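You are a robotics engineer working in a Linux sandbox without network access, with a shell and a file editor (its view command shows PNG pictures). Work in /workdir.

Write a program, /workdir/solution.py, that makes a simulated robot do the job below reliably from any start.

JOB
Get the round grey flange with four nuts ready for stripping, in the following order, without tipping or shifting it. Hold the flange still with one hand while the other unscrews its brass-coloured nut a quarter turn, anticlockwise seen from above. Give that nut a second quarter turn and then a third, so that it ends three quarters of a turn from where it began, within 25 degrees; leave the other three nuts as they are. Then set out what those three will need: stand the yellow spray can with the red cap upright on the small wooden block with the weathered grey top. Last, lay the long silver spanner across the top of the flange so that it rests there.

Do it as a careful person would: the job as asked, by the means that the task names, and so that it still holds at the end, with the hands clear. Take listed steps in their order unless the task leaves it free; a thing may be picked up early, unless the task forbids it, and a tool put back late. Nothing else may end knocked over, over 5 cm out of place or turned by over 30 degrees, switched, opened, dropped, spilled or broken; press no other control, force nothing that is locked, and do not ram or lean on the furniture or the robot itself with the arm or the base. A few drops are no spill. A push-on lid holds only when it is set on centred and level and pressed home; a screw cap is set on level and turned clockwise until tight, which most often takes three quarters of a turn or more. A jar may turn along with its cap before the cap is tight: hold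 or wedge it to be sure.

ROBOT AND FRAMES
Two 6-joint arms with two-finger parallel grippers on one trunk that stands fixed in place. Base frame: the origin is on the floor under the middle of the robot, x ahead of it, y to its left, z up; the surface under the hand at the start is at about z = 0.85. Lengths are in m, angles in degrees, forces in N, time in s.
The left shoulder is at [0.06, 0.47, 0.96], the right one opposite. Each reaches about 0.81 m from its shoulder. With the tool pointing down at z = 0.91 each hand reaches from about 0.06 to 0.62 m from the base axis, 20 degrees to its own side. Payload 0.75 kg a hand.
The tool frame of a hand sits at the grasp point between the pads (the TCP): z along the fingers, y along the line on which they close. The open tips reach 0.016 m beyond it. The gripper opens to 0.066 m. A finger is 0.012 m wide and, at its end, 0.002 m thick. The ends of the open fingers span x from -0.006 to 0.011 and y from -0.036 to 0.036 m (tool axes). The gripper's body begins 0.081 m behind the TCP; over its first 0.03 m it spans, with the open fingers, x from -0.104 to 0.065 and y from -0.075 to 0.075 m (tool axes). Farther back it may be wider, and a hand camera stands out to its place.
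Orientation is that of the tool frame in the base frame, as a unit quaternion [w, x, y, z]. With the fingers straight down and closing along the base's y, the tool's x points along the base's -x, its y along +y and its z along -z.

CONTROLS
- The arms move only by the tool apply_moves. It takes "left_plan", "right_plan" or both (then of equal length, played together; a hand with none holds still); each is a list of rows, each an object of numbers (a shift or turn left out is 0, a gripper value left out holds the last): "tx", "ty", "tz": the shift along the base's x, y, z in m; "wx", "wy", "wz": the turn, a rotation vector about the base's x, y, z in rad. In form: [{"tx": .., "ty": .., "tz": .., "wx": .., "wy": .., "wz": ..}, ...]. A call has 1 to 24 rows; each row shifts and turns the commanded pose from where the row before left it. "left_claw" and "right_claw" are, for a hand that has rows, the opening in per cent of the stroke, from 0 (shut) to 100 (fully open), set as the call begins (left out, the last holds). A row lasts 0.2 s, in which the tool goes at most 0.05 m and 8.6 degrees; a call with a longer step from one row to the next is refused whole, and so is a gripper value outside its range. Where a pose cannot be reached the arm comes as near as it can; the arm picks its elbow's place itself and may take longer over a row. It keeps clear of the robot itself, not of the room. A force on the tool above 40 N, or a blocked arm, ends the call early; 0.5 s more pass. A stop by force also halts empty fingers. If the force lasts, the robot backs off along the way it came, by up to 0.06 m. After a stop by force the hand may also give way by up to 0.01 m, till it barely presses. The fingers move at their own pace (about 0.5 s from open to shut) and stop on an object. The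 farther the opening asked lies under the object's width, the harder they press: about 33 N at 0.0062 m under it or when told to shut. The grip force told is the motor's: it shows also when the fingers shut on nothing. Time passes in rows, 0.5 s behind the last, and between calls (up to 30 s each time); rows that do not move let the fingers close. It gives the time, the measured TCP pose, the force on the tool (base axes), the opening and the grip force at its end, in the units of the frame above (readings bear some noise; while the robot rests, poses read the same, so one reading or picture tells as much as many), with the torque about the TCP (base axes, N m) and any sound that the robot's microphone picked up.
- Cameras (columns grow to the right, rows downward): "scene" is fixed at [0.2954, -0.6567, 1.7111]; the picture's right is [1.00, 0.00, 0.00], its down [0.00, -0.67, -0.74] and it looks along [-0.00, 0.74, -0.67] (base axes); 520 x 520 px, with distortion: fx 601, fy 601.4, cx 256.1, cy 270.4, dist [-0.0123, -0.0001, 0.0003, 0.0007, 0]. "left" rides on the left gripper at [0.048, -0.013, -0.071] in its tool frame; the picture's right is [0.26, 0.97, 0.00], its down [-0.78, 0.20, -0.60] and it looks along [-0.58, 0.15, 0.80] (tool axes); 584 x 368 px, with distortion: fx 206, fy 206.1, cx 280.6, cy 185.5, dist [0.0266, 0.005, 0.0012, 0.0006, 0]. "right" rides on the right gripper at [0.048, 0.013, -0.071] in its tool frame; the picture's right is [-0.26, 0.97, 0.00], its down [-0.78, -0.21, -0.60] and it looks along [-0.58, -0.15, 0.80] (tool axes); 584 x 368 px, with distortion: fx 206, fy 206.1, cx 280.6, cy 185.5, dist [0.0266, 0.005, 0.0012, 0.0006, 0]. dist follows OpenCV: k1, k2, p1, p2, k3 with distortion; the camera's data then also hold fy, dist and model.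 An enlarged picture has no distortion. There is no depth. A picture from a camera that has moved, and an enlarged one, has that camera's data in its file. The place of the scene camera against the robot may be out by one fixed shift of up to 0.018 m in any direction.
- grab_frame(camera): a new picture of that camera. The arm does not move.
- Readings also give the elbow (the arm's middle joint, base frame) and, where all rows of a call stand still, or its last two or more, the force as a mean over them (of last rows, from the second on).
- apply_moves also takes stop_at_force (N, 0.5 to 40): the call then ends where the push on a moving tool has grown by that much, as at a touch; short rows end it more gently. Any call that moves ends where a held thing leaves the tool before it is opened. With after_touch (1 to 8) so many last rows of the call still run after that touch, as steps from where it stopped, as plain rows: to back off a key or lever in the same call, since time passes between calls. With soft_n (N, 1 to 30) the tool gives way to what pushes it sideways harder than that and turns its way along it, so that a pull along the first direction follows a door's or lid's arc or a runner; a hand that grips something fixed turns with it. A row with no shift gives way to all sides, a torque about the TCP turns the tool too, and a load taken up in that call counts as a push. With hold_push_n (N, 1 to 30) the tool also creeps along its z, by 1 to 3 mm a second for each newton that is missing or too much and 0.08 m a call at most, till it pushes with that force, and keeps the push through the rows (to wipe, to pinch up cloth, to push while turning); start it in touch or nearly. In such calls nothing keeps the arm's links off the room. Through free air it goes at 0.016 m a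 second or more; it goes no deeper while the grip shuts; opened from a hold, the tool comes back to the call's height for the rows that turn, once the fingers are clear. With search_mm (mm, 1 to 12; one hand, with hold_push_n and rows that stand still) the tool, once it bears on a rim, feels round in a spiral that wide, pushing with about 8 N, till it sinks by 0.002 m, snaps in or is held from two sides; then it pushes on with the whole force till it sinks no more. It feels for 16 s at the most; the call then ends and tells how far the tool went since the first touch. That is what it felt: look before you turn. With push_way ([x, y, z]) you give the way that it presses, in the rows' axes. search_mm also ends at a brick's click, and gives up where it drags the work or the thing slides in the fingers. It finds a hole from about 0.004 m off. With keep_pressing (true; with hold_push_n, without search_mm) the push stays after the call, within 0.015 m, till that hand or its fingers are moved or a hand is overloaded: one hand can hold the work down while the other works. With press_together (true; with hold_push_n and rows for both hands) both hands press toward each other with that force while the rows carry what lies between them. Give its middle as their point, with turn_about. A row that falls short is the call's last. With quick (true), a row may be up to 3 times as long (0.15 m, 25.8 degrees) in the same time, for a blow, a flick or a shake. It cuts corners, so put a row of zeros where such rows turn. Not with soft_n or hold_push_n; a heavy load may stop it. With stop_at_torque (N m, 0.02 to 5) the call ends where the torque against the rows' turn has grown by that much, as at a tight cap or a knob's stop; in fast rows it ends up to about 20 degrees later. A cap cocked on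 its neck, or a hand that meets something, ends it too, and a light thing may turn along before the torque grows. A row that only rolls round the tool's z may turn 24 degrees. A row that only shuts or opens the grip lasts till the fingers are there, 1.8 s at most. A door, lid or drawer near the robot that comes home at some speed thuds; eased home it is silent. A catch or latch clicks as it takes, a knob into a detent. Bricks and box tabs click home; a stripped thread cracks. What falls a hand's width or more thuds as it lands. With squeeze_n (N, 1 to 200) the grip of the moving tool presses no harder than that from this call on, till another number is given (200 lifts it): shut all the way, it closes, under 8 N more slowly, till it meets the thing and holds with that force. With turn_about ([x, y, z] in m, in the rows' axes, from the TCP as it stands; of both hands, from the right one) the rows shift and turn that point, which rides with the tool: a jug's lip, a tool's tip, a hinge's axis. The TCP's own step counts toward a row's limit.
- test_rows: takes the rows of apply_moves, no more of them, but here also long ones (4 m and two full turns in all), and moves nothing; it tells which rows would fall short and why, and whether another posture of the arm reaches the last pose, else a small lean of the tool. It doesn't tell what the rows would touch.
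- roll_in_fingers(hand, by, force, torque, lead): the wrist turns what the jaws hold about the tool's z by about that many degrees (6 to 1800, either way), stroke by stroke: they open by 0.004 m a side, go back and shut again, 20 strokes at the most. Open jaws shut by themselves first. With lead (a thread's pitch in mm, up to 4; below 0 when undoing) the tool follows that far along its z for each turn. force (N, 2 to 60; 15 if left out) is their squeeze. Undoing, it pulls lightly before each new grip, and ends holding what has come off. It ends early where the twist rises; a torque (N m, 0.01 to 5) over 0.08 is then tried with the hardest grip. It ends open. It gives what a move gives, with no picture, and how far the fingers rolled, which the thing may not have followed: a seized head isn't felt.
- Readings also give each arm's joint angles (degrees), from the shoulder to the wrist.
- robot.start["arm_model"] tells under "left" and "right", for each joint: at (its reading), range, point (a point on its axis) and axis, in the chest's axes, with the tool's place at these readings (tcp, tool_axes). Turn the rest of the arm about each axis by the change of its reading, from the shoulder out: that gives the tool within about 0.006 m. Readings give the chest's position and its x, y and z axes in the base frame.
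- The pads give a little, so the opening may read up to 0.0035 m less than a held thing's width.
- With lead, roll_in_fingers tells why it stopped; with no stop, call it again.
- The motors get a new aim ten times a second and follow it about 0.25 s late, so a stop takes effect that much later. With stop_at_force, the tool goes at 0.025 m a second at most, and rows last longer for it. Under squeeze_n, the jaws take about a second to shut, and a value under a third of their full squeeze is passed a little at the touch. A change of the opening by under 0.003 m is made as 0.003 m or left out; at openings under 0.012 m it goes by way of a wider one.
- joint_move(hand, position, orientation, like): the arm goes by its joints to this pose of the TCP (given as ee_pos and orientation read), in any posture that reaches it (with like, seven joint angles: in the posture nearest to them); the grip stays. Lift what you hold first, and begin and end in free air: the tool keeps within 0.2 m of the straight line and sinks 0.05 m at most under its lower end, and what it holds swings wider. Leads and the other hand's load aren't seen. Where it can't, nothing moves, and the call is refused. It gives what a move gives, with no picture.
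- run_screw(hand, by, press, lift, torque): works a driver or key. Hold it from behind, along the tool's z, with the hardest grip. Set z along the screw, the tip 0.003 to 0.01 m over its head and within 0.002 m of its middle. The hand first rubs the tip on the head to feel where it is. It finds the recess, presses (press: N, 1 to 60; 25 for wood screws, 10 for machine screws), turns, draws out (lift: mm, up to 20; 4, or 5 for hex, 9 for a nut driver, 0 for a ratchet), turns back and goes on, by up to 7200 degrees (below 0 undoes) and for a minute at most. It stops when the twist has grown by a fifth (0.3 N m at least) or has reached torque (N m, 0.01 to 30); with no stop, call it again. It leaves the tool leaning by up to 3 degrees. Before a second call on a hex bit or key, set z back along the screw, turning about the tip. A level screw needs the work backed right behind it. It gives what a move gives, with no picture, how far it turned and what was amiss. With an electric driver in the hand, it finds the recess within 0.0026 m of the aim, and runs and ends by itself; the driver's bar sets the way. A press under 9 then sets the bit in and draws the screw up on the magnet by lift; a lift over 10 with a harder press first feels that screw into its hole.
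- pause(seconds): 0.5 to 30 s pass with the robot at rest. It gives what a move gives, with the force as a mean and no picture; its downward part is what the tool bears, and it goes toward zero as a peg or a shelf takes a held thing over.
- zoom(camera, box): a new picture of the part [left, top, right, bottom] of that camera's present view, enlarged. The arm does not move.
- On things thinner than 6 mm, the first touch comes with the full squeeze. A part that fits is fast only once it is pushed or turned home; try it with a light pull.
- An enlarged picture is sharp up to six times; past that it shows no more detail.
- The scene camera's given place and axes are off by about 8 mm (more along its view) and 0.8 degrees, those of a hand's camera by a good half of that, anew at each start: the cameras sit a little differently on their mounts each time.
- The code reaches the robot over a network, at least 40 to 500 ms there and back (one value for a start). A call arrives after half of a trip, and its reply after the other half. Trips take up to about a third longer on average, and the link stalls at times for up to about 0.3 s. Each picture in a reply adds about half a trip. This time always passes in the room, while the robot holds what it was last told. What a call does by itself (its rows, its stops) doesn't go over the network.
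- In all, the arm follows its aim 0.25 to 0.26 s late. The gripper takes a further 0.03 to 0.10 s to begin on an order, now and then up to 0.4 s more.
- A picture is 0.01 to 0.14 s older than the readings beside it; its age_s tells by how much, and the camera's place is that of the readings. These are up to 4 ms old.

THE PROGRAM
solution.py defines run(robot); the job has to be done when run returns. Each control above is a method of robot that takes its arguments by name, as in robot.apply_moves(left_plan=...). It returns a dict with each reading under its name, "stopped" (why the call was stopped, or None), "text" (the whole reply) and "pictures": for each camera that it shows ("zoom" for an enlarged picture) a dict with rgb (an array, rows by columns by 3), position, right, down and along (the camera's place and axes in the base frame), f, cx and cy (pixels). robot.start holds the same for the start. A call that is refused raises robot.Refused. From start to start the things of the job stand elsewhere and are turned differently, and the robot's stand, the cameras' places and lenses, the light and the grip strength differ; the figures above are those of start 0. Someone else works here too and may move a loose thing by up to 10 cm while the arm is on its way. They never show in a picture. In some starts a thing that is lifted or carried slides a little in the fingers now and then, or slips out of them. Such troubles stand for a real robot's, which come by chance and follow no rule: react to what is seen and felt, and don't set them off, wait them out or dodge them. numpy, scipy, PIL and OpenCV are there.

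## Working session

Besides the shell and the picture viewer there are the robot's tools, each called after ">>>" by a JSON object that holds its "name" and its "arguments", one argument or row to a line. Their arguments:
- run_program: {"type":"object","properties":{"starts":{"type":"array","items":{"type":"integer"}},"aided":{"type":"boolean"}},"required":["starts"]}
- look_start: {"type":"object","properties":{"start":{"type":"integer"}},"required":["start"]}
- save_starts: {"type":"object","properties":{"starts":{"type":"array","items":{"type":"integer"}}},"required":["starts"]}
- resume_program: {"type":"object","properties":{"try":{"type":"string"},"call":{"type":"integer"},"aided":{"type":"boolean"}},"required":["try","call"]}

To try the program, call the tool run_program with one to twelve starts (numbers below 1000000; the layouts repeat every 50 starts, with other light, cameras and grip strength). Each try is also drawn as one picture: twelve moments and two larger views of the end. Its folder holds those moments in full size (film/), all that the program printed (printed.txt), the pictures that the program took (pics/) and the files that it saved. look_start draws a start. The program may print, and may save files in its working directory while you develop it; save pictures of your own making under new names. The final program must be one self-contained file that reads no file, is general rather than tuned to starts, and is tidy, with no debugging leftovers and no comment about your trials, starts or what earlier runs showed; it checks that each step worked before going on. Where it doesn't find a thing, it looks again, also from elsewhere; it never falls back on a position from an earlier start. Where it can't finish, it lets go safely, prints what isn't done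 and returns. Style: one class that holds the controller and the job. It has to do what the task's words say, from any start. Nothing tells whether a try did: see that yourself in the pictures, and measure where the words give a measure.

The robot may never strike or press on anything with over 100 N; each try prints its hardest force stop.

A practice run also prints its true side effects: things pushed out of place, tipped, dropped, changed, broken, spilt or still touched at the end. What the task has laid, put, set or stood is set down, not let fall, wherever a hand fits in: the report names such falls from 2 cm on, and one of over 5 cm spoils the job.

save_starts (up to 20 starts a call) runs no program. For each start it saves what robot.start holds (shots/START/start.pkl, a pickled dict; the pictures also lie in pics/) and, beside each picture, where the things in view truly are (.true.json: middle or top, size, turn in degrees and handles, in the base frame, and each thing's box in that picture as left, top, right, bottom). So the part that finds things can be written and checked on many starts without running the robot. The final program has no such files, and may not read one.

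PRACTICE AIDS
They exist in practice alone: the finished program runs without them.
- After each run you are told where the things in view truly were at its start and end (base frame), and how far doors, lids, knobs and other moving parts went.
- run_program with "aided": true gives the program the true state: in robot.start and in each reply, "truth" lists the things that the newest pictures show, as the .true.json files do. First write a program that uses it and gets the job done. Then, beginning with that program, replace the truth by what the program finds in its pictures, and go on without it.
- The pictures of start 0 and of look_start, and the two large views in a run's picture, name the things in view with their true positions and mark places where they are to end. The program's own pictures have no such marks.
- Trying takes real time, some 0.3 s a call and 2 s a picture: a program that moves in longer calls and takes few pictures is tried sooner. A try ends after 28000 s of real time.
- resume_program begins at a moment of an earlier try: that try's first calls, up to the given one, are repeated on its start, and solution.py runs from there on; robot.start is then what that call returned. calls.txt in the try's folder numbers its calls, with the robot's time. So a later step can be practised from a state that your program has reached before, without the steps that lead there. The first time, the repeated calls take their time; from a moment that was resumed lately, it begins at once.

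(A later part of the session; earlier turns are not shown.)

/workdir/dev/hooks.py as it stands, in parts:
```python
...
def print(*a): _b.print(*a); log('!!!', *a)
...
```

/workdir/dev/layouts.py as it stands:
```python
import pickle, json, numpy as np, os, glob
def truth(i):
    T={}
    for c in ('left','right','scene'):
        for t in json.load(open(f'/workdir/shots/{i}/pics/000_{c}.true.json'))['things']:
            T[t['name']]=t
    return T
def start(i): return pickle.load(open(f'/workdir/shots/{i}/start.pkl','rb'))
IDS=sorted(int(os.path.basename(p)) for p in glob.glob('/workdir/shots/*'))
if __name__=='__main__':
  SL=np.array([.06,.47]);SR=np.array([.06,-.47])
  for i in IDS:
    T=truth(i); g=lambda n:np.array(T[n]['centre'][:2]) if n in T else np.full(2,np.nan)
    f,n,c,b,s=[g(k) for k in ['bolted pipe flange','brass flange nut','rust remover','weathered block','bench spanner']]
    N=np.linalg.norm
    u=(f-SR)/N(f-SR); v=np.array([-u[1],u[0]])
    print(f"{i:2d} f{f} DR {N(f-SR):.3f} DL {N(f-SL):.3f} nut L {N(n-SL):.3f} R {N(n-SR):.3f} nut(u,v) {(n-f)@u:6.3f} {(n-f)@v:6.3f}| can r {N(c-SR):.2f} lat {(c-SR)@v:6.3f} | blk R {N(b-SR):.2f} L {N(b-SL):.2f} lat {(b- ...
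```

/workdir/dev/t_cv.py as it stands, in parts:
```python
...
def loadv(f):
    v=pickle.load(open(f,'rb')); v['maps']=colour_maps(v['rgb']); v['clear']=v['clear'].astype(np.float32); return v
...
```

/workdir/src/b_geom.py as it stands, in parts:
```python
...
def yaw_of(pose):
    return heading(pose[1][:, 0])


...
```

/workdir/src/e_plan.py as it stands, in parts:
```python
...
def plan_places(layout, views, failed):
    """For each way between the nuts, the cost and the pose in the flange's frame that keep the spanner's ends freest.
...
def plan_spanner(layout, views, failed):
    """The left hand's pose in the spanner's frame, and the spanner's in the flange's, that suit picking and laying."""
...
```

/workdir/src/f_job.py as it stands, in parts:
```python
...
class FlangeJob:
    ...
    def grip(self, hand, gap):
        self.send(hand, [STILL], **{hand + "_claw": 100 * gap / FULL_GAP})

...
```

```bash
cd /workdir && cat src/c_vision.py
```

```text
# -------------------------------------------------------------------- vision

# What the inside of an edge has against its outside, as weights on: lighter,
# darker, bluer, yellower, redder, greener. A clear edge scores 1 or more.
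LIGHTER = np.array([9.0, 0, 0, 0, 0, 0])
DARKER = np.array([0, 5.0, 0, 0, 0, 0])
GREYER = np.array([0, 0, 11.0, 0, 0, 0])
YELLOWER = np.array([0, 0, 0, 5.0, 0, 0])
REDDER = np.array([0, 0, 0, 0, 5.0, 0])
GREENER = np.array([0, 0, 0, 0, 0, 5.0])


def project(view, points):
    """Pixels at which points show; those behind the camera land far outside."""
    d = np.asarray(points, float) - view["position"]
    depth = d @ view["along"]
    x, y = (np.clip(d @ view[a] / np.maximum(depth, 1e-4), -4, 4) for a in ("right", "down"))
    k1, k2, p1, p2, k3 = view.get("dist", np.zeros(5))
    r2 = x * x + y * y
    gain = 1 + r2 * (k1 + r2 * (k2 + r2 * k3))
    gain = np.maximum(gain, 0.7)
    u = x * gain + 2 * p1 * x * y + p2 * (r2 + 2 * x * x)
    v = y * gain + p1 * (r2 + 2 * y * y) + 2 * p2 * x * y
    pixels = np.stack([view["f"] * u + view["cx"], view.get("fy", view["f"]) * v + view["cy"]], -1)
    return np.where(depth[..., None] > 1e-4, pixels, -1e4)


def sample(image, pixels):
    """Image values at an array of pixels; 0 outside the image."""
    count = pixels.size // 2
    table = np.resize(pixels.astype(np.float32), (count // 256 + 1, 256, 2))
    values = cv2.remap(image, table, None, cv2.INTER_LINEAR)
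    return values.reshape(-1, *image.shape[2:])[:count].reshape(pixels.shape[:-1] + image.shape[2:])


def colour_maps(rgb):
    """Lightness, blueness and redness of each pixel."""
    r, g, b = cv2.split(cv2.GaussianBlur(rgb.astype(np.float32), (0, 0), 0.7))
    return cv2.merge([(r + g + b) / 765, (b - r) / (b + r + 20), (r - g) / (r + g + 20)])


def make_view(picture):
    """A picture with its colour maps, a mask that is 1 where nothing hides it, and the bench's colour."""
    view = dict(picture, maps=colour_maps(picture["rgb"]), clear=np.ones(picture["rgb"].shape[:2], np.float32))
    return dict(view, wood=wood_colour(view))


def masked(view, hulls, margin):
    """The view without what lies behind these convex hulls, or within a margin of them (degrees)."""
    clear = np.ones_like(view["clear"])
    for hull in hulls:
        ahead = hull[(hull - view["position"]) @ view["along"] > 0.004]
        if len(ahead) > 2:
            pixels = project(dict(view, dist=np.zeros(5)), ahead)
            cv2.fillConvexPoly(clear, cv2.convexHull(pixels.astype(np.int32)), 0)
    size = 2 * int(np.radians(margin) * view["f"]) + 1
    return dict(view, clear=view["clear"] * cv2.erode(clear, np.ones((size, size))))


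def ramp(value, low, high):
    return np.clip((value - low) / (high - low), 0, 1)


def wood_colour(view):
    """Lightness, blueness and redness of the bench top in this view."""
    x, y = np.meshgrid(np.arange(0.25, 0.75, 0.01), np.arange(-0.7, 0.7, 0.01))
    pixels = project(view, np.dstack([x, y, np.full_like(x, BENCH_Z)]))
    seen = sample(view["maps"], pixels)[sample(view["clear"], pixels) > 0.99]
    light, blue, red = seen.T
    wood = seen[(light > 0.35) & (blue < -0.06) & (blue > -0.4) & (red < 0.2)]
    return np.median(wood, axis=0) if len(wood) > 30 else np.array([0.8, -0.18, 0.07])


def surface_classes(maps, wood):
    """How well each pixel matches the surfaces that matter, from 0 to 1."""
    light, blue, red = maps[..., 0] / wood[0], maps[..., 1] - wood[1], maps[..., 2] - wood[2]
    plain = ramp(blue, 0.45, 0.35) * ramp(np.abs(red + 0.05), 0.16, 0.10)
    return dict(
        wood=ramp(blue, 0.08, 0.03) * ramp(blue, -0.22, -0.14) * ramp(light, 0.35, 0.5) * ramp(red, 0.2, 0.12),
        flange=plain * ramp(blue, 0.11, 0.17) * ramp(light, 0.3, 0.42) * ramp(light, 0.98, 0.86),
        block=plain * ramp(blue, 0.01, 0.05) * ramp(blue, 0.20, 0.15) * ramp(light, 0.42, 0.55) * ramp(light, 1.04, 0.96),
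        beam=plain * ramp(blue + light - 1, 0.04, 0.12) * ramp(light, 0.98, 1.04),
        spanner=plain * ramp(blue, 0.04, 0.13) * ramp(light, 0.35, 0.5),
        red=ramp(red, 0.15, 0.25) * ramp(maps[..., 1], -0.15, -0.25) * ramp(light, 0.1, 0.2),
        yellow=ramp(blue, -0.18, -0.32) * ramp(red, 0.14, 0.07) * ramp(light, 0.15, 0.3))


def surfaces_at(view, points):
    """The surface classes that show at points, 0 where they are hidden, and which of the points show."""
    pixels = project(view, points)
    clear = sample(view["clear"], pixels) > 0.99
    classes = surface_classes(sample(view["maps"], pixels), view["wood"])
    return {surface: match * clear for surface, match in classes.items()}, clear


def bareness(views, points):
    """For each point, how surely one of the views sees bare bench through it, from 0 to 1."""
    return np.max([surfaces_at(view, points)[0]["wood"] for view in views], axis=0)


def templates(name, u, v):
    """(surface, region, weight) triples that describe a flat-topped thing from above."""
    def box(length, width):
        return (np.abs(u) < length / 2) & (np.abs(v) < width / 2)

    r = np.hypot(u, v)
    if name == "flange":
        return [("flange", (r > BORE_R + 0.003) & (r < FLANGE_R - 0.003), 1.0),
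                ("flange", (r > FLANGE_R + 0.01) & (r < FLANGE_R + 0.04), -0.8),
                ("flange", r < BORE_R - 0.005, -0.15)]
    if name == "spanner":
        beside = (np.abs(u) < 0.09) & (np.abs(np.abs(v) - 0.022) < 0.006)
        beyond = (np.abs(np.abs(u) - 0.165) < 0.02) & (np.abs(v) < 0.008)
        return [("spanner", box(0.24, 0.010), 1.0), ("spanner", beside & (v > 0), -0.6),
                ("spanner", beside & (v < 0), -0.6), ("spanner", beyond, -0.5)]
    length, width, _ = BLOCK if name == "block" else BEAM
    return [(name, box(length - 0.006, width - 0.006), 1.0),
            (name, box(length + 0.05, width + 0.05) & ~box(length + 0.01, width + 0.01), -0.9)]


def peaks(points, scores, apart, count):
    """Indices of the best scores whose points lie this far apart."""
    found, scores = [], scores.copy()
    while len(found) < count and scores.max(initial=0) > 0.15:
        found.append(scores.argmax())
        scores[np.linalg.norm(points - points[found[-1]], axis=1) < apart] = -1
    return found


def search_flat(view, name, near, reach):
    """The likeliest places of a flat-topped thing that stands level with a point, within reach: [(pose, score)]."""
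    step = 0.003 if name == "spanner" else 0.004
    half = int(dict(flange=0.12, block=0.12, spanner=0.19, beam=0.25)[name] / step)
    span = int(reach / step) + half
    x, y = np.meshgrid(*[np.arange(-span, span + 1) * step] * 2)
    feet = near + np.dstack([x, y, np.zeros_like(x)])
    classes, clear = surfaces_at(view, feet + TOP[name] * UP)

    def mean_over(surface, region, least):
        kernel = (region / region.sum()).astype(np.float32)
        total, seen = (cv2.filter2D(a.astype(np.float32), -1, kernel, borderType=cv2.BORDER_CONSTANT)
                       for a in (classes[surface], clear))
        return total / np.maximum(seen, least)

    u, v = np.meshgrid(*[np.arange(-half, half + 1) * step] * 2)
    yaws = np.arange(0.0, 180.0, dict(flange=180, block=9, spanner=3, beam=4)[name])
    scores = np.array([sum(weight * mean_over(surface, region, 0.5 if weight > 0 else 0.3)
                           for surface, region, weight in templates(name, c * u + s * v, c * v - s * u))
                       for c, s, _ in map(bearing, yaws)])
    inside = np.hypot(x, y) <= reach
    feet, best, yaw = feet[inside], scores.max(axis=0)[inside], yaws[scores.argmax(axis=0)][inside]
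    count, flips = (10, (0, 180)) if name == "spanner" else (5, (0,))
    return [((feet[k], turn(UP, yaw[k] + flip)), best[k]) for k in peaks(feet, best, 0.04, count) for flip in flips]


# Spots on and beside the can: whether red or yellow, the weight, and the place toward the eye, aside and up.
CAN_SPOTS = np.array(
    [(red, 1, *(radius * bearing(angle)[:2]), height) for red, radius, heights in [
        (1, CAP_R, (0.194, 0.211, 0.228)), (1, CAN_R, (0.031, 0.044, 0.174)), (0, CAN_R, (0.006, 0.018, 0.057, 0.11, 0.161))]
     for height in heights for angle in (-55, 0, 55)]
    + [(height > 0.18, -1, 0, side * (CAN_R + 0.006), height) for side in (1, -1) for height in (0.08, 0.14, 0.20, 0.22)]
    + [(1, -1, -CAP_R, aside, CAN_H + 0.008) for aside in (-0.01, 0.01)])


def search_can(view, near, reach, rise, frames):
    """The likeliest places of the can, its middle this high over a point and turned by one of these frames."""
    x, y, z = np.meshgrid(*[np.arange(-reach, reach, 0.004)] * 2, rise)
    middles = near + np.stack([x, y, z], -1)[np.hypot(x, y) <= reach]
    if reach > 0.1:
        classes = surfaces_at(view, middles[:, None] + np.outer([0, 0.03, 0.09], frames[0][2, 2] * UP))[0]
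        middles = middles[(classes["yellow"] + classes["red"]).max(axis=1) > 0.3]
    red, weights, places = CAN_SPOTS[:, 0] > 0, CAN_SPOTS[:, 1], CAN_SPOTS[:, 2:] - CAN_H / 2 * UP
    scores = []
    for frame in frames:
        aside = np.cross(frame[:, 2], view["position"] - middles)
        aside /= np.linalg.norm(aside, axis=1, keepdims=True)
        axes = np.stack([np.cross(aside, frame[:, 2]), aside, np.broadcast_to(frame[:, 2], aside.shape)], axis=1)
        classes, clear = surfaces_at(view, middles[:, None] + places @ axes)
        scores.append(np.where(red, classes["red"], classes["yellow"]) @ weights / np.maximum(clear[:, weights > 0].sum(axis=1), 18))
    best, frame = np.max(scores, axis=0), np.array(frames)[np.argmax(scores, axis=0)]
    return [((middles[k] - CAN_H / 2 * frame[k][:, 2], frame[k]), best[k]) for k in peaks(middles, best, 0.012, 8)]


def line(a, b, count, kind):
    """Edge points (position, direction, kind) from a to b, with the inside on their left."""
    a, b = np.asarray(a, float), np.asarray(b, float)
    along = (np.arange(count)[:, None] + 0.5) / count
    return np.c_[a + along * (b - a), np.tile(np.r_[(b - a) / np.linalg.norm(b - a), kind], (count, 1))]


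def arc(radius, z, start, end, count, kind, centre=(0.0, 0.0)):
    a = np.radians(start + (end - start) * (np.arange(count) + 0.5) / count)
    way = np.sign(end - start)
    return np.c_[centre[0] + radius * np.cos(a), centre[1] + radius * np.sin(a), np.full(count, z),
                 -way * np.sin(a), way * np.cos(a), np.zeros(count), np.tile(kind, (count, 1))]


def polygon(corners, z, spacing, kind):
    pairs = zip(corners, corners[1:] + corners[:1])
    return np.vstack([line([*a, z], [*b, z], max(2, round(level_distance(a, b) / spacing)), kind) for a, b in pairs])


def facing(eye, radius):
    """Headings between which a round upright thing's wall faces the eye."""
    half = np.degrees(np.arccos(min(1.0, radius / max(np.hypot(eye[0], eye[1]), 1e-6))))
    return heading(eye) - half, heading(eye) + half


def flanks(eye, radius, low, high, count, kind):
    left, right = (radius * bearing(a) for a in facing(eye, radius))
    return np.vstack([line(right + low * UP, right + high * UP, count, kind),
                      line(left + high * UP, left + low * UP, count, kind)])


def flange_outline(eye):
    start, end = facing(eye, FLANGE_R)
    count = int((end - start) / 5)
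    parts = [arc(FLANGE_R, FLANGE_H, end, start + 360, 72 - count, GREYER),
             arc(BORE_R, FLANGE_H, 360, 0, 40, LIGHTER + GREYER)]
    if count > 8:
        parts += [arc(FLANGE_R, FLANGE_H, start + 10, end - 10, count, LIGHTER),
                  arc(FLANGE_R, 0.0, start + 10, end - 10, count // 2, (GREYER + DARKER) / 2),
                  flanks(eye, FLANGE_R, 0.003, FLANGE_H - 0.003, 3, GREYER)]
    return np.vstack(parts)


def nut_outline(eye):
    """The brass nut's top face, with a corner on the x axis, and the end of its stud."""
    corners = [tuple(NUT_FLATS / np.sqrt(3) * bearing(60 * k)[:2]) for k in range(6)]
    edges = polygon(corners, BRASS_TOP, 0.0012, YELLOWER + LIGHTER)
    start, end = facing(eye, STUD_R)
    return np.vstack([edges, arc(STUD_R, BRASS_TOP, start, end, 10, DARKER)])


def can_outline(eye):
    """The can's flanks, its foot, the edges of its two red bands and its cap."""
    start, end = facing(eye, CAN_R)
    front = start + 15, end - 15
    parts = [flanks(eye, CAN_R, 0.055, 0.160, 14, YELLOWER), flanks(eye, CAP_R, 0.192, 0.222, 10, REDDER)]
    parts += [arc(radius, z, *front, 10, kind) for radius, z, kind in [
        (CAN_R, 0.0, YELLOWER), (CAN_R, 0.0248, REDDER), (CAN_R, 0.0498, GREENER),
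        (CAN_R, 0.1682, REDDER), (CAN_R, 0.1806, GREENER), (CAP_R, 0.1868, REDDER)]]
    if eye[2] > CAN_H:
        parts.append(arc(0.0244, CAN_H, end + 35, start + 325, 14, REDDER))
    return np.vstack(parts)


def slab_outline(size, kind):
    x, y = size[0] / 2, size[1] / 2
    return polygon([(x, y), (-x, y), (-x, -y), (x, -y)], size[2], size[1] / 14, kind)


def spanner_outline(eye):
    """The spanner with its ring at -x and its open jaw at +x."""
    w, z = SPANNER_W / 2, SPANNER_H
    jaw = [(0.100, -w), (0.111, -0.0193), (0.128, -0.0175), (0.134, -0.0098), (0.116, -0.0098), (0.111, 0.0)]
    jaw += [(x, -y) for x, y in reversed(jaw[:-1])]
    return np.vstack([line([-0.10, -w, z], [0.098, -w, z], 36, GREYER), line([0.098, w, z], [-0.10, w, z], 36, GREYER),
                      arc(0.016, z, 35, 325, 18, GREYER, (-0.118, 0)), arc(0.010, z, 360, 0, 12, GREYER, (-0.118, 0))]
                     + [line([*a, z], [*b, z], 3, GREYER) for a, b in zip(jaw, jaw[1:])])


def fingers_outline(gap):
    """The ends of both fingers as the hand's own camera sees them, in the tool frame."""
    corners = np.array([(0.0136, 0.0132, -0.025), (0.0085, 0.0027, 0), (0.0085, -0.0003, 0),
                        (-0.0009, -0.0003, 0), (-0.0099, 0.0022, -0.025)]) + [0, gap / 2, TIP_Z]
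    edges = [(corners[0], corners[1]), (corners[2], corners[3]), (corners[3], corners[4])]
    edges += [(b * [1, -1, 1], a * [1, -1, 1]) for a, b in edges]
    return np.vstack([line(a, b, 12, DARKER) for a, b in edges])


OUTLINES = dict(flange=flange_outline, can=can_outline, spanner=spanner_outline,
                block=lambda eye: slab_outline(BLOCK, 1.3 * GREYER),
                beam=lambda eye: slab_outline(BEAM, (LIGHTER + GREYER) * 0.7))


LEAST_MATCH = dict(flange=0.5, can=0.55, spanner=0.66, block=0.5, beam=0.4)
KNOWN_SCORE = 0.45  # what the last known pose counts for beside those that a search comes up with


def nudged(pose, change):
    """A pose shifted by change[:3] and turned about its own origin by the rotation vector change[3:]."""
    return pose[0] + change[:3], Rotation.from_rotvec(change[3:]).as_matrix() @ pose[1]


def find_edges(view, pixels, normals, kinds, window):
    """For each point, the offset along its normal to the likeliest edge, and that edge's strength."""
    blur = max(1.0, window / 4)
    steps = np.arange(-int(2.5 * window + 3 * blur), int(2.5 * window + 3 * blur) + 1)
    spots = pixels[:, None] + steps[None, :, None] * normals[:, None]
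    sideways = blur * normals[:, None, ::-1] * [1, -1]
    profile = sum(sample(view["maps"], spots + k * sideways) for k in (-1, 0, 1)) / 3
    fall = -gaussian_filter1d(profile, blur, axis=1, order=1, mode="nearest") * 2.5 * np.hypot(blur, 1.2)
    response = (np.maximum(np.stack([fall, -fall], -1), 0).reshape(*fall.shape[:2], 6) * kinds[:, None]).sum(-1)
    response *= gaussian_filter1d(sample(view["clear"], spots), blur, axis=1) > 0.98
    before, middle, after = response[:, :-2], response[:, 1:-1], response[:, 2:]
    peak = (middle > before) & (middle >= after) & (before > 0) & (after > 0)
    score = peak * np.tanh(middle) * np.exp(-0.5 * (steps[1:-1] / window) ** 2)
    row, best = np.arange(len(pixels)), score.argmax(axis=1)
    a, b, c = before[row, best], middle[row, best], after[row, best]
    offset = steps[1:-1][best] + 0.5 * (c - a) / np.maximum(2 * b - a - c, 1e-6)
    found = score[row, best] > 0.01
    return np.where(found, offset, 0.0), found * ramp(b, 0.15, 0.7)


def fit(view, outline, guess, spread, window):
    """Draw an outline onto the picture's edges.

    spread holds how far the guess may be off (x, y, z in m, then turns about them in
    degrees) and window how far its edges may be from the true ones (m). Returns the
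    pose, the share of the visible outline that lies on edges, and the share visible.
    """
    prior = np.r_[spread[:3], np.radians(spread[3:])] ** -2.0
    pose = guess
    middle = place(guess, outline(local(guess, view["position"]))[:, :3]).mean(axis=0)
    scale = view["f"] / np.linalg.norm(middle - view["position"])
    finest = max(1.2, 0.0006 * scale)
    for width in np.r_[np.geomspace(max(window * scale, finest), finest, 9), finest, finest]:
        edges = outline(local(pose, view["position"]))
        pixels = project(view, place(pose, edges[:, :3]))
        along = project(view, place(pose, edges[:, :3] + 1e-4 * edges[:, 3:6])) - pixels
        normals = along[:, ::-1] * [-1, 1] / (np.linalg.norm(along, axis=1, keepdims=True) + 1e-12)
        visible = sample(view["clear"], pixels) > 0.99
        offset, strength = find_edges(view, pixels, normals, edges[:, 6:], width)
        slopes = np.stack([((project(view, place(nudged(pose, 1e-5 * axis), edges[:, :3])) - pixels)
                            * normals).sum(axis=1) / 1e-5 for axis in np.eye(6)], axis=1) * visible[:, None]
        strayed = np.r_[pose[0] - guess[0], rotvec(pose[1] @ guess[1].T)]
        change = np.zeros(6)
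        for _ in range(4):
            weight = strength / (1 + ((offset - slopes @ change) / (0.6 * width)) ** 2) ** 2 / width ** 2
            change = np.linalg.solve(slopes.T @ (weight[:, None] * slopes) + np.diag(prior),
                                     slopes.T @ (weight * offset) - prior * strayed)
        pose = nudged(pose, change)
    on_edge = strength * (np.abs(offset - slopes @ change) < 1.3 * finest) * visible
    return pose, float(on_edge.sum() / max(visible.sum(), 1)), float(visible.mean())


def face_brass(view, flange):
    """The flange's pose turned so that its x axis points at the brass nut, and how clear that is.

    Anticlockwise from the brass nut come the bright, the black and the rusty one.
    """
    yaws = np.arange(0, 360, 2)
    ring = [0.0075 * bearing(a) + z * UP for a in range(0, 360, 30) for z in (FLANGE_H + 0.008, FLANGE_H + 0.013)]
    pixels = project(view, place(flange, [BOLT_R * bearing(yaw) + np.array(ring) for yaw in yaws]))
    maps, clear = sample(view["maps"], pixels), sample(view["clear"], pixels) > 0.99
    face = project(view, place(flange, [[r * bearing(yaw) + FLANGE_H * UP for yaw in yaws] for r in (0.036, 0.070)]))
    grey = np.median(sample(view["maps"], face)[sample(view["clear"], face) >= sample(view["clear"], face).max()], axis=0)
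    light, blue, red = maps[..., 0] / grey[0], maps[..., 1] - grey[1], maps[..., 2] - grey[2]
    looks = [2 * ramp(blue, -0.15, -0.45) * ramp(red / np.minimum(blue, -0.01), -0.42, -0.3),
             ramp(light, 1.05, 1.5) * ramp(blue, -0.2, -0.12),
             ramp(light, 0.85, 0.5) * ramp(blue, -0.2, -0.12),
             1.5 * ramp(red, 0.08, 0.22) * ramp(red / np.minimum(blue, -0.01), -0.35, -0.47)]
    score = sum(np.roll((look * clear).mean(axis=1), -45 * k) for k, look in enumerate(looks))
    score = gaussian_filter1d(score, 1.5, mode="wrap")
    best = score.argmax()
    rival = score[np.abs(wrap(yaws - yaws[best])) > 30].max()
    return (flange[0], flange[1] @ turn(UP, yaws[best])), float(score[best] - rival)


def fit_nut(view, flange):
    """The brass nut's pose, with a corner on its x axis, and how well that fits."""
    guesses = [compose(flange, ([BOLT_R, 0, 0], turn(UP, yaw))) for yaw in range(0, 60, 15)]
    fits = [fit(view, nut_outline, guess, [0.002, 0.002, 0.0005, 0.01, 0.01, 10], 0.002) for guess in guesses]
    pose, support, visible = max(fits, key=lambda result: result[1])
    return pose, support * min(1.0, visible / 0.5)


def through_nut(flange, fitted):
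    """The flange's pose turned to point exactly at the fitted nut, if that fit is good."""
    nut, support = fitted
    return (flange[0], flange[1] @ turn(UP, heading(local(flange, nut[0])))) if support > 0.4 else flange


def search(view, name, near, reach, slant):
    """The likeliest poses of a thing whose foot is level with a point and within reach of it: [(pose, score)]."""
    if name != "can":
        return search_flat(view, name, near, reach)
    rises = CAN_H / 2 + 0.004 * np.arange(-int(2 * slant - 1), int(2 * slant))
    return search_can(view, near, reach, rises, [np.eye(3)])


def best_fit(view, name, candidates, slant):
    """The best of the scored poses, drawn onto the edges, or None. The view's level may be off by slant degrees."""
    spread = [0.02, 0.02, 0.004 * slant, slant, slant, 0.01 if name in ("flange", "can") else 8]
    best, most, by_edges = None, LEAST_MATCH[name], 0.85 if name == "spanner" else 0.5
    for pose, score in candidates:
        fitted, support, visible = fit(view, OUTLINES[name], pose, spread, 0.005 if name == "can" else 0.008)
        match = by_edges * support * min(1.0, visible / 0.4) + (1 - by_edges) * score
        if match > most:
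            best, most = fitted, match
    return best


def locate(view, name, known, reach, slant):
    """The pose of a thing that is within reach of a known pose, or None."""
    return best_fit(view, name, search(view, name, known[0], reach, slant) + [(known, KNOWN_SCORE)], slant)


RESTS_ON = dict(can="block", spanner="flange")
LEANING = 6  # the slant allowed for a spanner that may lie with one end on something
CAN_POINTS = np.array([CAN_R * bearing(a) + z * UP for a in range(0, 360, 30) for z in (0, 0.06, 0.12, CAN_H)])
FLANGE_POINTS = np.array([(FLANGE_R + 0.002) * bearing(a) + z * UP for a in range(0, 360, 15) for z in (0, FLANGE_H)])
CORES = dict(can=0.5 * CAN_POINTS[::4] + 0.01 * UP, spanner=np.outer(np.linspace(-0.11, 0.11, 9), [1, 0, 0]))


def seek(view, layout, name, near, reach, slant):
    """Locate a thing on the bench or on top of what it belongs on, leaving out what hides it or looks like it."""
    hulls = [place(layout[other], points) for other, points, matters in [
        ("can", CAN_POINTS, name != "can"), ("flange", FLANGE_POINTS, name == "spanner")] if matters and other in layout]
    view, base = masked(view, hulls, 0), RESTS_ON.get(name)
    candidates = search(view, name, on_bench(*near[:2])[0], reach, slant)
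    if base in layout and level_distance(layout[base][0], near) < reach + 0.07:
        candidates = [(pose, score) for pose, score in candidates
                      if thing_distance(base, layout[base], place(pose, CORES[name])).min() > 0]
        candidates += search(view, name, layout[base][0] + TOP[base] * UP, 0.07, slant)
    if name in layout:
        candidates.append((layout[name], KNOWN_SCORE))
    seen = best_fit(view, name, candidates, slant)
    return best_fit(view, name, candidates, LEANING) if seen is None and name == "spanner" else seen


def at_rest(name, seen):
    """A seen pose set level on the bench, or the can on the block. A raised spanner keeps its height and slope."""
    height = seen[0][2] - BENCH_Z
    if name == "spanner" and height > 0.011:
        return seen[0], turn(UP, yaw_of(seen)) @ turn([0, -1, 0], slope_of(seen))
    return shifted(on_bench(*seen[0][:2], yaw_of(seen)), (name == "can" and height > BLOCK[2] / 2) * BLOCK[2] * UP)
```

```bash
cd /workdir && ls dev runs | head -120 && cat dev/lib.py dev/t_cv.py dev/sec.sh dev/around.sh dev/t_plan2.py dev/show.py dev/topview.py dev/t_truth.py
```

```text
dev:
around.sh
base.py
calib.py
cols.py
e1.py
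e2.py
e3.py
e4.py
e5.py
e6.py
e7.py
e8.py
full.py
grid.py
hooks.py
joints.py
lay.pkl
layouts.py
lib.py
m.png
m2.png
mk.py
mont.py
rect.py
scenes_0.png
scenes_12.png
scenes_18.png
scenes_6.png
sec.sh
show.py
src_012
src_013
t_23.py
t_can.py
t_can2.py
t_can3.py
t_cb.py
t_cv.py
t_dims.py
t_dims2.py
t_hold.py
t_inrun.py
t_nut.py
t_plan.py
t_plan2.py
t_plan3.py
t_scene.py
t_scene2.py
t_seek.py
t_skew.py
t_sp.py
t_tips.py
t_truth.py
topview.py

runs:
003_start6
004_start11
005_start16
006_start10
006_start11
006_start17
006_start8
007_start2
007_start8
008_start21
009_start1
009_start11
009_start6
009_start7
010_start1
010_start8
011_start1
011_start2
011_start7
012_start0
012_start1
012_start2
012_start3
012_start4
012_start7
013_start0
013_start11
013_start14
013_start17
013_start23
013_start26
013_start6
013_start7
014_start0
014_start11
014_start14
014_start17
014_start5
014_start8
import sys,types,glob,pickle,json,os
sys.path.insert(0,'/workdir/dev')
from mont import mont
def build(parts=None):
    fs=sorted(glob.glob('/workdir/src/*.py'))
    return ''.join(open(f).read() for f in fs if parts is None or os.path.basename(f)[0] in parts)
S=types.ModuleType('S'); exec(compile(build(),'solution','exec'),S.__dict__)
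globals().update({k:v for k,v in S.__dict__.items() if not k.startswith('__')})
np.set_printoptions(precision=4,suppress=True,linewidth=200)
def qR(q): return Rotation.from_quat([q[1],q[2],q[3],q[0]]).as_matrix()
def draw(view,outline,pose,im=None,col=(255,0,255),k=1):
    if im is None:
        im=view['rgb'].copy()
        if k!=1: im=cv2.resize(im,None,fx=k,fy=k,interpolation=cv2.INTER_CUBIC)
    e=outline(local(pose,view['position']))
    for u in (project(view,place(pose,e[:,:3]))+.5)*k-.5:
        if abs(u).max()<5000: cv2.circle(im,(int(round(u[0]*16)),int(round(u[1]*16))),14,col,-1,cv2.LINE_AA,4)
    return im
TN=dict(flange='bolted pipe flange',can='rust remover',block='weathered block',spanner='bench spanner',beam='pine trial beam')
from lib import *
import sys
def loadv(f):
    v=pickle.load(open(f,'rb')); v['maps']=colour_maps(v['rgb']); v['clear']=v['clear'].astype(np.float32); return v
if __name__=='__main__':
    ims=[];L=[]
    for f in sys.argv[1:]:
        v=loadv('/workdir/runs/'+f+'.pkl'); im=draw(v,can_outline,v['layout']['can']); 
        if 'block' in v['layout']: draw(v,OUTLINES['block'],v['layout']['block'],im,(0,255,255))
        ims.append(im);L.append(f)
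    mont(ims,'/workdir/dev/m.png',3,L)
#!/bin/bash
# sec.sh run from-pattern lines [skip-pattern]
awk -v p="$2" '$0 ~ p {f=1} f' runs/$1/log.txt | grep -v "^    stops so far" | grep -v "${4:-zzzz}" | sed -e 's/ rot [0-9.]* / /; s/ o \[[0-9.]*\] -\?[0-9]* / /; s/ 0d err/ err/; s/\.[0-9]\([] ]\)/\1/g' | cut -c1-170 | head -$3
#!/bin/bash
# around.sh run pattern before after
grep -B$3 -A$4 -m1 -- "$2" runs/$1/log.txt | grep -v "settle\|locate\|face_brass\|fit_nut\|level\|skew\|stroke" | sed -e 's/ rot [0-9.]* / /; s/ 0d err/ err/' | cut -c1-175
from t_plan import *
def one(i):
    lay=LAY[i]; t0=time.time(); res=plan_hold(without(lay,'can')); dt=time.time()-t0
    return f'{i:2d} d{level_distance(lay["flange"][0],SHOULDER["right"])*1000:.0f} '+report(lay,res)+f' {dt:.0f}s'
if __name__=='__main__':
    from multiprocessing import Pool
    ids=[int(a) for a in sys.argv[1:]] or sorted(IDS,key=lambda i:-level_distance(LAY[i]["flange"][0],SHOULDER["right"]))
    for s in Pool(2).imap(one,ids): print(s,flush=True)
from t_cv import *
# show.py run/view ... : draws the layout as it stood at the NEXT saved view (i.e. after the fit)
ims=[];L=[]
args=sys.argv[1:]; sc=1
if args[0].startswith('x'): sc=float(args.pop(0)[1:])
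for f in args:
    run,n=f.split('/'); fs=sorted(glob.glob(f'/workdir/runs/{run}/v*.pkl')); k=[i for i,x in enumerate(fs) if os.path.basename(x).startswith(f'v{int(n):03d}')][0]
    v=loadv(fs[k]); lay=pickle.load(open(fs[min(k+1,len(fs)-1)],'rb'))['layout']; im=v['rgb'].copy()
    for name,col in dict(can=(255,0,255),block=(0,255,255),spanner=(255,0,0),flange=(0,255,0)).items():
        if name in lay: draw(v,OUTLINES[name],lay[name],im,col)
    ims.append(im);L.append(f)
mont(ims,'/workdir/dev/m.png',3,L,sc)
from lib import *
LAY=pickle.load(open('/workdir/dev/lay.pkl','rb'))
def top(lay,poses=(),S=1400,x0=.25,y0=.36,W=600,H=700):
    im=np.full((H,W,3),235,np.uint8)
    px=lambda p:np.c_[(np.atleast_2d(p)[:,0]-x0)*S,(y0-np.atleast_2d(p)[:,1])*S].astype(np.int32)
    def rect(pose,l,w,c): cv2.fillConvexPoly(im,px(place(pose,[(l/2,w/2,0),(-l/2,w/2,0),(-l/2,-w/2,0),(l/2,-w/2,0)])),c)
    rect(lay['beam'],*BEAM[:2],(230,200,150)); rect(lay['beam'],BEAM[0]-.04,.015,(200,170,120)); rect(lay['block'],*BLOCK[:2],(150,140,130)); rect(lay['spanner'],SPANNER_L,.015,(120,120,160))
    f=lay['flange']; c=lambda p,r,col:cv2.circle(im,tuple(map(int,px(p)[0])),int(r*S),col,-1)
    c(f[0],FLANGE_R,(130,140,150)); c(f[0],BORE_R,(235,235,235))
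    for a in (0,90,180,270): c(place(f,BOLT_R*bearing(a)),.011,(220,170,0) if a==0 else (60,60,60))
    if 'can' in lay: c(lay['can'][0],CAN_R,(220,30,30))
    for P,gap,col in poses:
        for side in (1,-1): cv2.polylines(im,[cv2.convexHull(px(place(P,finger_corners(side,gap))))],True,col,1)
        for lo,hi in BODY_BOXES: cv2.polylines(im,[cv2.convexHull(px(place(P,list(product(*zip(lo,hi))))))],True,col,1)
    return im
if __name__=='__main__':
    ims=[]
    for i in map(int,sys.argv[1:]):
        lay=LAY[i]; h=plan_hold(without(lay,'can'))
        ims.append(top(lay,[(compose(lay['flange'],h.pose),h.gap,(0,0,255)),(nut_pose(lay['flange'],h.yaw+30,h.lean),NUT_GAP,(0,140,0))]))
    mont(ims,'dev/m.png',3,sys.argv[1:],.8)
import sys,glob,pickle,numpy as np
run=sys.argv[1]; names=sys.argv[2:]
last={}
for f in sorted(glob.glob(f'/workdir/runs/{run}/v*.pkl')):
    v=pickle.load(open(f,'rb'))
    for n,t in v['truth'].items():
        if any(k in n for k in names):
            s=[t.get(k) for k in('centre','yaw','tilt','now') if k in t]
            if str(s)!=last.get(n): print(f.split('/')[-1],n,s); last[n]=str(s)
```

```bash
cd /workdir && cat dev/t_plan.py; ls runs/014_start14 | head -20; ls runs/014_start14/v*_scene.pkl | tail -5; tail -30 runs/014_start14/log.txt | cut -c1-200; tail -5 runs/014_start14/calls.txt
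```

```text
from lib import *
from layouts import IDS
import time
LAY=pickle.load(open('/workdir/dev/lay.pkl','rb'))
def report(lay,res):
    cost,rel,gap,lean,yaw,_=res; f=lay['flange']; P=compose(f,rel); z=P[1][:,2]
    tips=place(P,np.vstack([finger_corners(s,gap)[:4] for s in (1,-1)])); tip=tips[tips[:,2].argmin()]; lt=local(f,tip)
    pts=place(P,np.vstack([finger_points(gap),BODY_POINTS]))
    cl={n:thing_distance(n,lay[n],pts).min() for n in ('beam','block')}
    hh=min(hand_distance(local(nut_pose(f,y,lean),pts),NUT_GAP).min() for y in yaw+np.linspace(0,STROKE_ROOM,12))
    pitch=np.degrees(np.arcsin(-z[2])); roll=np.degrees(rotvec(tool_axes(heading(z),pitch).T@P[1]))[2]
    return (f"cost {cost:5.2f} gap {gap*1000:2.0f} r {np.hypot(*lt[:2]):.3f} slant {heading(z)-heading(tip-SHOULDER['right']):3.0f} pitch {pitch:2.0f} roll {roll:3.0f} slack {reach_slack('right',P)*1000:3.0f} bend {np.degrees(wrist_bend('right',shifted(P,-.025*UP))):2.0f} bench {(place(P,BODY_POINTS)[:,2].min()-.85)*1000:2.0f} "
      f"beam {cl['beam']*1000:3.0f} blk {cl['block']*1000:3.0f} can {hand_clearance({'can':lay['can']},'right',P,gap)*1000:3.0f} nuts {thing_distance('nuts',f,pts).min()*1000:2.0f} hands {hh*1000:3.0f} | yaw {yaw:4.0f} lean {np.hypot(*lean):2.0f} slack {reach_slack('left',nut_pose(f,yaw,lean))*1000:2.0f}")
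calls.pkl
calls.txt
film
film.png
log.txt
pics
printed.txt
solution.py
v000_left.pkl
v000_right.pkl
v001_scene.pkl
v002_scene.pkl
v006_scene.pkl
v007_scene.pkl
v008_left.pkl
v009_left.pkl
v010_left.pkl
v014_right.pkl
v015_right.pkl
v016_scene.pkl
runs/014_start14/v301_scene.pkl
runs/014_start14/v306_scene.pkl
runs/014_start14/v307_scene.pkl
runs/014_start14/v308_scene.pkl
runs/014_start14/v309_scene.pkl
  v301_scene
  > best_fit (can, 3) -> ([296.8 -41.7 902.3] yaw 0.0 tilt 2.1)
  > best_fit (block, 0.8) -> ([290.6 -34.1 850.5] yaw 29.0 tilt 0.6)
  > sight_can_over_block (True) -> (([288.5 -30.6 891.7] yaw 0.0 tilt 2.1), [ 0.0021 -0.0035 -0.    ], True)
== put_down
#302 t596 R14 hold_push_n=3 [288.5 -25.2 1100.0] cmd [0.0 0.0 0.0] 0d err [-0.9 -2.0 -0.1] rot 6.2 F [-2 -6 -0] gap 53.8 33N o [1181.1] 1 
== let_go
#303 t597 R1 right_claw=100.0 [286.5 -24.6 1098.7] cmd [0.0 0.0 0.0] 0d err [-2.0 0.6 -1.3] rot 6.1 F [-5 -8 -3] gap 65.9 0N o [1181.2] 1 
#304 t599 R9 [264.2 -67.9 1155.8] cmd [-26.1 -49.3 70.6] 6d err [3.8 6.0 -13.5] rot 5.2 F [2 5 -3] gap 65.9 0N o [1181.2] 1 
== withdraw
#305 t605 R23 [306.0 -567.6 1168.0] cmd [40.1 -491.0 0.9] 78d err [1.7 -8.7 11.3] rot 5.6 F [9 -2 6] gap 65.9 0N o [1181.3] -0 
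  v306_scene
  > best_fit (can, 0.8) -> ([287.5 -32.0 890.4] yaw 0.0 tilt 0.8)
  > best_fit (block, 0.8) -> ([289.9 -34.2 849.9] yaw 28.9 tilt 0.2)
  v307_scene
  > best_fit (can, 0.8) -> ([286.5 -29.2 887.5] yaw 0.0 tilt 0.5)
== withdraw
== lay_spanner
  v308_scene
  > best_fit (flange, 0.8) -> ([602.8 131.6 848.8] yaw 0.0 tilt 0.3)
  v309_scene
  > fit (([603.6 130.2 849.7] yaw 0.0 tilt 0.5), 0.8895, 1) moved [0.8 -1.4 0.9]
  > face_brass () -> (([603.6 130.2 849.7] yaw -146.0 tilt 0.5), 2.821)
  > fit_nut () -> (([558.4 101.6 849.9] yaw -161.4 tilt 0.5), 1)
  > best_fit (spanner, 0.8) -> ([269.8 221.9 851.0] yaw -101.0 tilt 0.5)
#310 t615 L1 left_claw=100.0 [304.2 382.1 1181.5] cmd [0.0 0.0 0.0] 0d err [-0.1 0.0 0.2] rot 1.9 F [0 -1 0] gap 66.1 0N o [1167.7] 3 
#311 t618 L13 [229.8 267.0 1047.4] cmd [-73.2 -114.4 -133.8] 30d err [-1.2 -0.7 -0.3] rot 2.0 F [7 -9 7] gap 66.1 0N o [1167.7] 2 
  v312_left
  > best_fit (spanner, 2) -> ([262.1 225.5 854.2] yaw -103.8 tilt 1.7)
  > spanner_on_flange () -> False
308 607.1 s grab_frame
309 607.7 s zoom
310 614.8 s apply_moves
311 618.2 s apply_moves
312 618.4 s grab_frame
```

```bash
cd /workdir && cat > dev/t_spl.py <<'E'
from t_cv import *
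import time
for run in sys.argv[1:]:
    fs=sorted(glob.glob(f'/workdir/runs/{run}/v*.pkl'))
    vs=[loadv(f) for f in fs]
    lay=vs[-1]['layout']
    views=[v for v,f in zip(vs,fs) if f.endswith('scene.pkl') and v['rgb'].shape[0]==520 and v['f']<700][-6:]+[vs[-1]]
    t=time.time(); pl=plan_places(lay,views,[]); grip,across=plan_spanner(lay,views,[])
    print(run,len(views),[(round(c,2),round(yaw_of(a)),(a[0][:2]*1000).round()) for c,a in pl],'->',grip[0],round(yaw_of(across)),'pitch',np.degrees(np.arcsin(-grip[1][2,2])).round(),f'{time.time()-t:.1f}s')
E
cd dev && OMP_NUM_THREADS=1 python3 t_spl.py 014_start0 014_start11 014_start14 014_start17 014_start5 014_start8
```

```text
014_start0 7 [(np.float64(0.35), 39, array([0., 0.])), (np.float64(0.12), 129, array([-5.,  6.])), (np.float64(0.35), -141, array([0., 0.])), (np.float64(0.12), -51, array([-5.,  6.]))] -> [ 0.0042 -0.      0.0166] -51 pitch 80.0 0.5s
014_start11 7 [(np.float64(0.34), 57, array([-4., -7.])), (np.float64(0.24), 141, array([-6.,  5.])), (np.float64(0.34), -123, array([-4., -7.])), (np.float64(0.24), -39, array([-6.,  5.]))] -> [-0.0042  0.      0.0166] 57 pitch 80.0 0.5s
014_start14 7 [(np.float64(3.31), 51, array([-15., -19.])), (np.float64(1.46), 123, array([ 4., -7.])), (np.float64(3.31), -129, array([-15., -19.])), (np.float64(1.46), -57, array([ 4., -7.]))] -> [ 0.0227 -0.      0.0177] 123 pitch 64.0 0.5s
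014_start17 7 [(np.float64(2.13), 57, array([-13., -20.])), (np.float64(0.09), 141, array([0., 0.])), (np.float64(2.13), -123, array([-13., -20.])), (np.float64(0.09), -39, array([0., 0.]))] -> [-0.0248  0.      0.0173] -123 pitch 72.0 0.5s
014_start5 7 [(np.float64(0.05), 45, array([-6., -6.])), (np.float64(1.88), 147, array([-20.,  13.])), (np.float64(0.05), -135, array([-6., -6.])), (np.float64(1.88), -33, array([-20.,  13.]))] -> [-0.0042  0.      0.0166] 45 pitch 80.0 0.5s
014_start8 7 [(np.float64(0.36), 45, array([0., 0.])), (np.float64(0.61), 135, array([-17.,  17.])), (np.float64(0.36), -135, array([0., 0.])), (np.float64(0.61), -45, array([-17.,  17.]))] -> [-0.0038  0.      0.0157] 45 pitch 88.0 0.5s
```

```bash
cd /workdir && bash dev/sec.sh 014_start11 "== hold_flange" 50; echo ------; bash dev/sec.sh 014_start0 "== hold_flange" 40 "best_fit\|skew"
```

```text
== hold_flange
#16 t68 R1 right_claw=93 [402 45 1012] cmd [0 0 0] err [-1 1 -1] F [-11 -15 -8] gap 61 0N 
#17 t73 R21 [466 202 978] cmd [62 159 -34] 57d err [1 -2 0] F [-18 -12 7] gap 61 0N 
#18 t74 R3 [468 210 965] cmd [1 8 -13] err [0 -0 -0] F [-20 -12 6] gap 61 0N 
  > settle (right, 0.004, 0.008, 4) -> True
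  v019_right
  > best_fit (flange, 2) -> ([538 246 856] yaw 0 tilt 1.4)
  > level (right) -> ([537 248 850] yaw -0 tilt 0.0)
     skew [3 1 -2] rise [-4]
  > level_on_flange (right) -> True
  > plan_hold () -> (1.567, ([-74 43 66] yaw 106 tilt 102.5), 0.062, [0.2245 0.0493], -122.2, [-18.89     0.0696   7.9674  12.48    44.4422 -97.3301   0.2245   0.0493])
#20 t82 R4 [456 208 917] cmd [-6 -4 -15] 4d err [-5 2 -32] F [11 8 -17] gap 61 0N 
#21 t83 R3 [463 204 922] cmd [5 -2 8] err [1 -1 -2] F [-2 2 -6] gap 61 0N 
#22 t84 R3 [464 206 936] cmd [-1 1 13] err [2 -0 0] F [-1 0 -6] gap 61 0N 
#23 t85 R3 [463 206 942] cmd [-2 0 8] err [1 -0 -2] F [6 5 -10] gap 61 0N 
  > settle (right, 0.004, 0.008, 4) -> True
  v024_right
  > best_fit (flange, 2) -> ([538 247 848] yaw 0 tilt 0.4)
  > level (right) -> ([538 247 850] yaw -0 tilt 0.0)
     skew [4 1 -2] rise [-2]
  > level_on_flange (right) -> True
#25 t87 R3 [463 206 937] cmd [-0 -0 -10] err [0 0 4] F [15 9 -14] gap 61 0N 
  > settle (right, 0.002, 0.007, 6) -> True
#26 t90 R14 hold_push_n=6 keep_pressing=True [458 202 910] cmd [0 0 0] err [-4 -4 -27] F [5 7 -11] gap 61 0N 
#27 t94 R14 hold_push_n=6 keep_pressing=True [455 200 904] cmd [0 0 0] err [-2 -1 -5] F [-2 -0 10] gap 61 0N 
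#28 t97 R14 hold_push_n=6 keep_pressing=True [455 200 904] cmd [0 0 0] err [0 0 -0] F [-4 -6 14] gap 60 0N 
  = hold miss [-8 -0 -13] tip r [77 -13] slack [10]
#29 t98 L1 left_claw=51 [309 379 1161] cmd [0 0 0] err [-0 -0 0] F [0 0 -2] gap 33 0N 
#30 t104 L24 [559 297 1004] cmd [253 -84 -153] 80d err [-2 2 -2] F [-6 2 1] gap 33 0N 
#31 t105 L1 [560 297 1004] cmd [0 0 0] err [0 -0 -0] F [-2 0 2] gap 33 0N 
  v032_left
  > best_fit (flange, 2) -> ([539 246 848] yaw -0 tilt 0.5)
  > face_brass () -> (([539 246 848] yaw 60 tilt 0.5), 2.283)
  v033_left
  > fit_nut () -> (([566 293 849] yaw 75 tilt 0.5), 0.8984)
  > level (left, 59.99) -> ([539 244 850] yaw 60 tilt 0.0)
     skew [-0 0 0] rise [1]
  = turned 0 truth 0 nut in tool [-2 9 104]
== stroke
#34 t107 L5 [566 292 962] cmd [6 -5 -46] 5d err [-0 1 4] F [-0 1 4] gap 33 0N 
#35 t108 L3 [566 291 943] cmd [0 -1 -19] err [0 0 0] F [5 -1 6] gap 33 0N 
  > settle (left, 0.004, 0.008, 4) -> True
  v036_left
  > best_fit (flange, 2) -> ([539 244 850] yaw -0 tilt 0.2)
  > face_brass () -> (([539 244 850] yaw 62 tilt 0.2), 1.723)
  v037_left
  > fit_nut () -> (([566 292 850] yaw 75 tilt 0.2), 0.8906)
  > level (left, 59.99) -> ([539 244 850] yaw 60 tilt 0.0)
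     skew [-0 0 0] rise [1]
  = turned -1 truth 0 nut in tool [0 0 43]
------
== hold_flange
#40 t137 R1 right_claw=93 [286 -266 1158] cmd [0 0 0] err [0 -0 0] F [-3 -1 -4] gap 61 0N 
#41 t142 R24 [482 85 1093] cmd [193 353 -55] 52d err [1 -1 -8] F [-13 -23 -6] gap 61 0N 
#42 t147 R21 [503 145 967] cmd [23 57 -126] 6d err [-2 1 -0] F [-12 -23 2] gap 61 0N 
#43 t148 R3 [507 150 960] cmd [3 3 -5] err [-0 1 -0] F [-4 -11 4] gap 61 0N 
  > settle (right, 0.004, 0.008, 4) -> True
  v044_right
  > level (right) -> ([554 178 850] yaw -0 tilt 0.0)
  > level_on_flange (right) -> True
#45 t150 R4 [495 152 920] cmd [-14 5 -13] 3d err [2 -3 -27] F [14 29 -6] gap 61 0N 
#46 t151 R3 [493 156 945] cmd [-2 3 7] err [1 0 17] F [-7 -18 -0] gap 61 0N 
  > settle (right, 0.004, 0.008, 4) -> True
  v047_right
  > level (right) -> ([553 179 850] yaw 0 tilt 0.0)
  > level_on_flange (right) -> True
#48 t153 R3 [490 155 922] cmd [-2 0 -11] err [-0 -1 -12] F [10 22 -4] gap 61 0N 
#49 t154 R2 [490 157 931] cmd [0 1 3] err [-0 0 6] F [-5 -15 -2] gap 61 0N 
  > settle (right, 0.002, 0.007, 6) -> True
#50 t157 R14 hold_push_n=6 keep_pressing=True [491 159 919] cmd [0 0 0] err [0 1 -11] F [2 5 8] gap 61 0N 
#51 t160 R14 hold_push_n=6 keep_pressing=True [491 160 919] cmd [0 0 0] err [0 0 -0] F [-1 -0 11] gap 61 0N 
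  = hold miss [0 2 -0] tip r [57 -0] slack [6]
#52 t162 L1 left_claw=51 [308 380 1158] cmd [0 0 0] err [0 0 0] F [3 0 3] gap 34 0N 
#53 t167 L23 [574 212 995] cmd [266 -168 -158] 30d err [-0 0 -4] F [-19 9 -7] gap 34 0N 
  v054_left
  > face_brass () -> (([567 160 851] yaw 18 tilt 0.7), 1.925)
  v055_left
  > fit_nut () -> (([620 176 851] yaw 34 tilt 0.7), 0.9744)
  > level (left, 17.52) -> ([569 159 850] yaw 17 tilt 0.0)
  = turned 0 truth 0 nut in tool [-28 2 109]
== stroke
#56 t170 L9 [609 183 952] cmd [35 -30 -42] 24d err [0 1 -0] F [-28 16 -6] gap 34 0N 
#57 t171 L3 [610 181 939] cmd [-0 -1 -14] err [1 -0 1] F [7 -4 5] gap 34 0N 
  > settle (left, 0.004, 0.008, 4) -> True
  v058_left
  > face_brass () -> (([567 159 850] yaw 18 tilt 0.4), 1.399)
  v059_left
  > fit_nut () -> (([619 176 851] yaw 33 tilt 0.4), 0.9634)
  > level (left, 17.52) -> ([567 159 850] yaw 17 tilt 0.0)
  = turned -1 truth 0 nut in tool [1 -0 41]
#60 t172 L3 [608 181 914] cmd [-1 -1 -11] 1d err [-1 0 -14] F [12 -6 -0] gap 34 0N 
```

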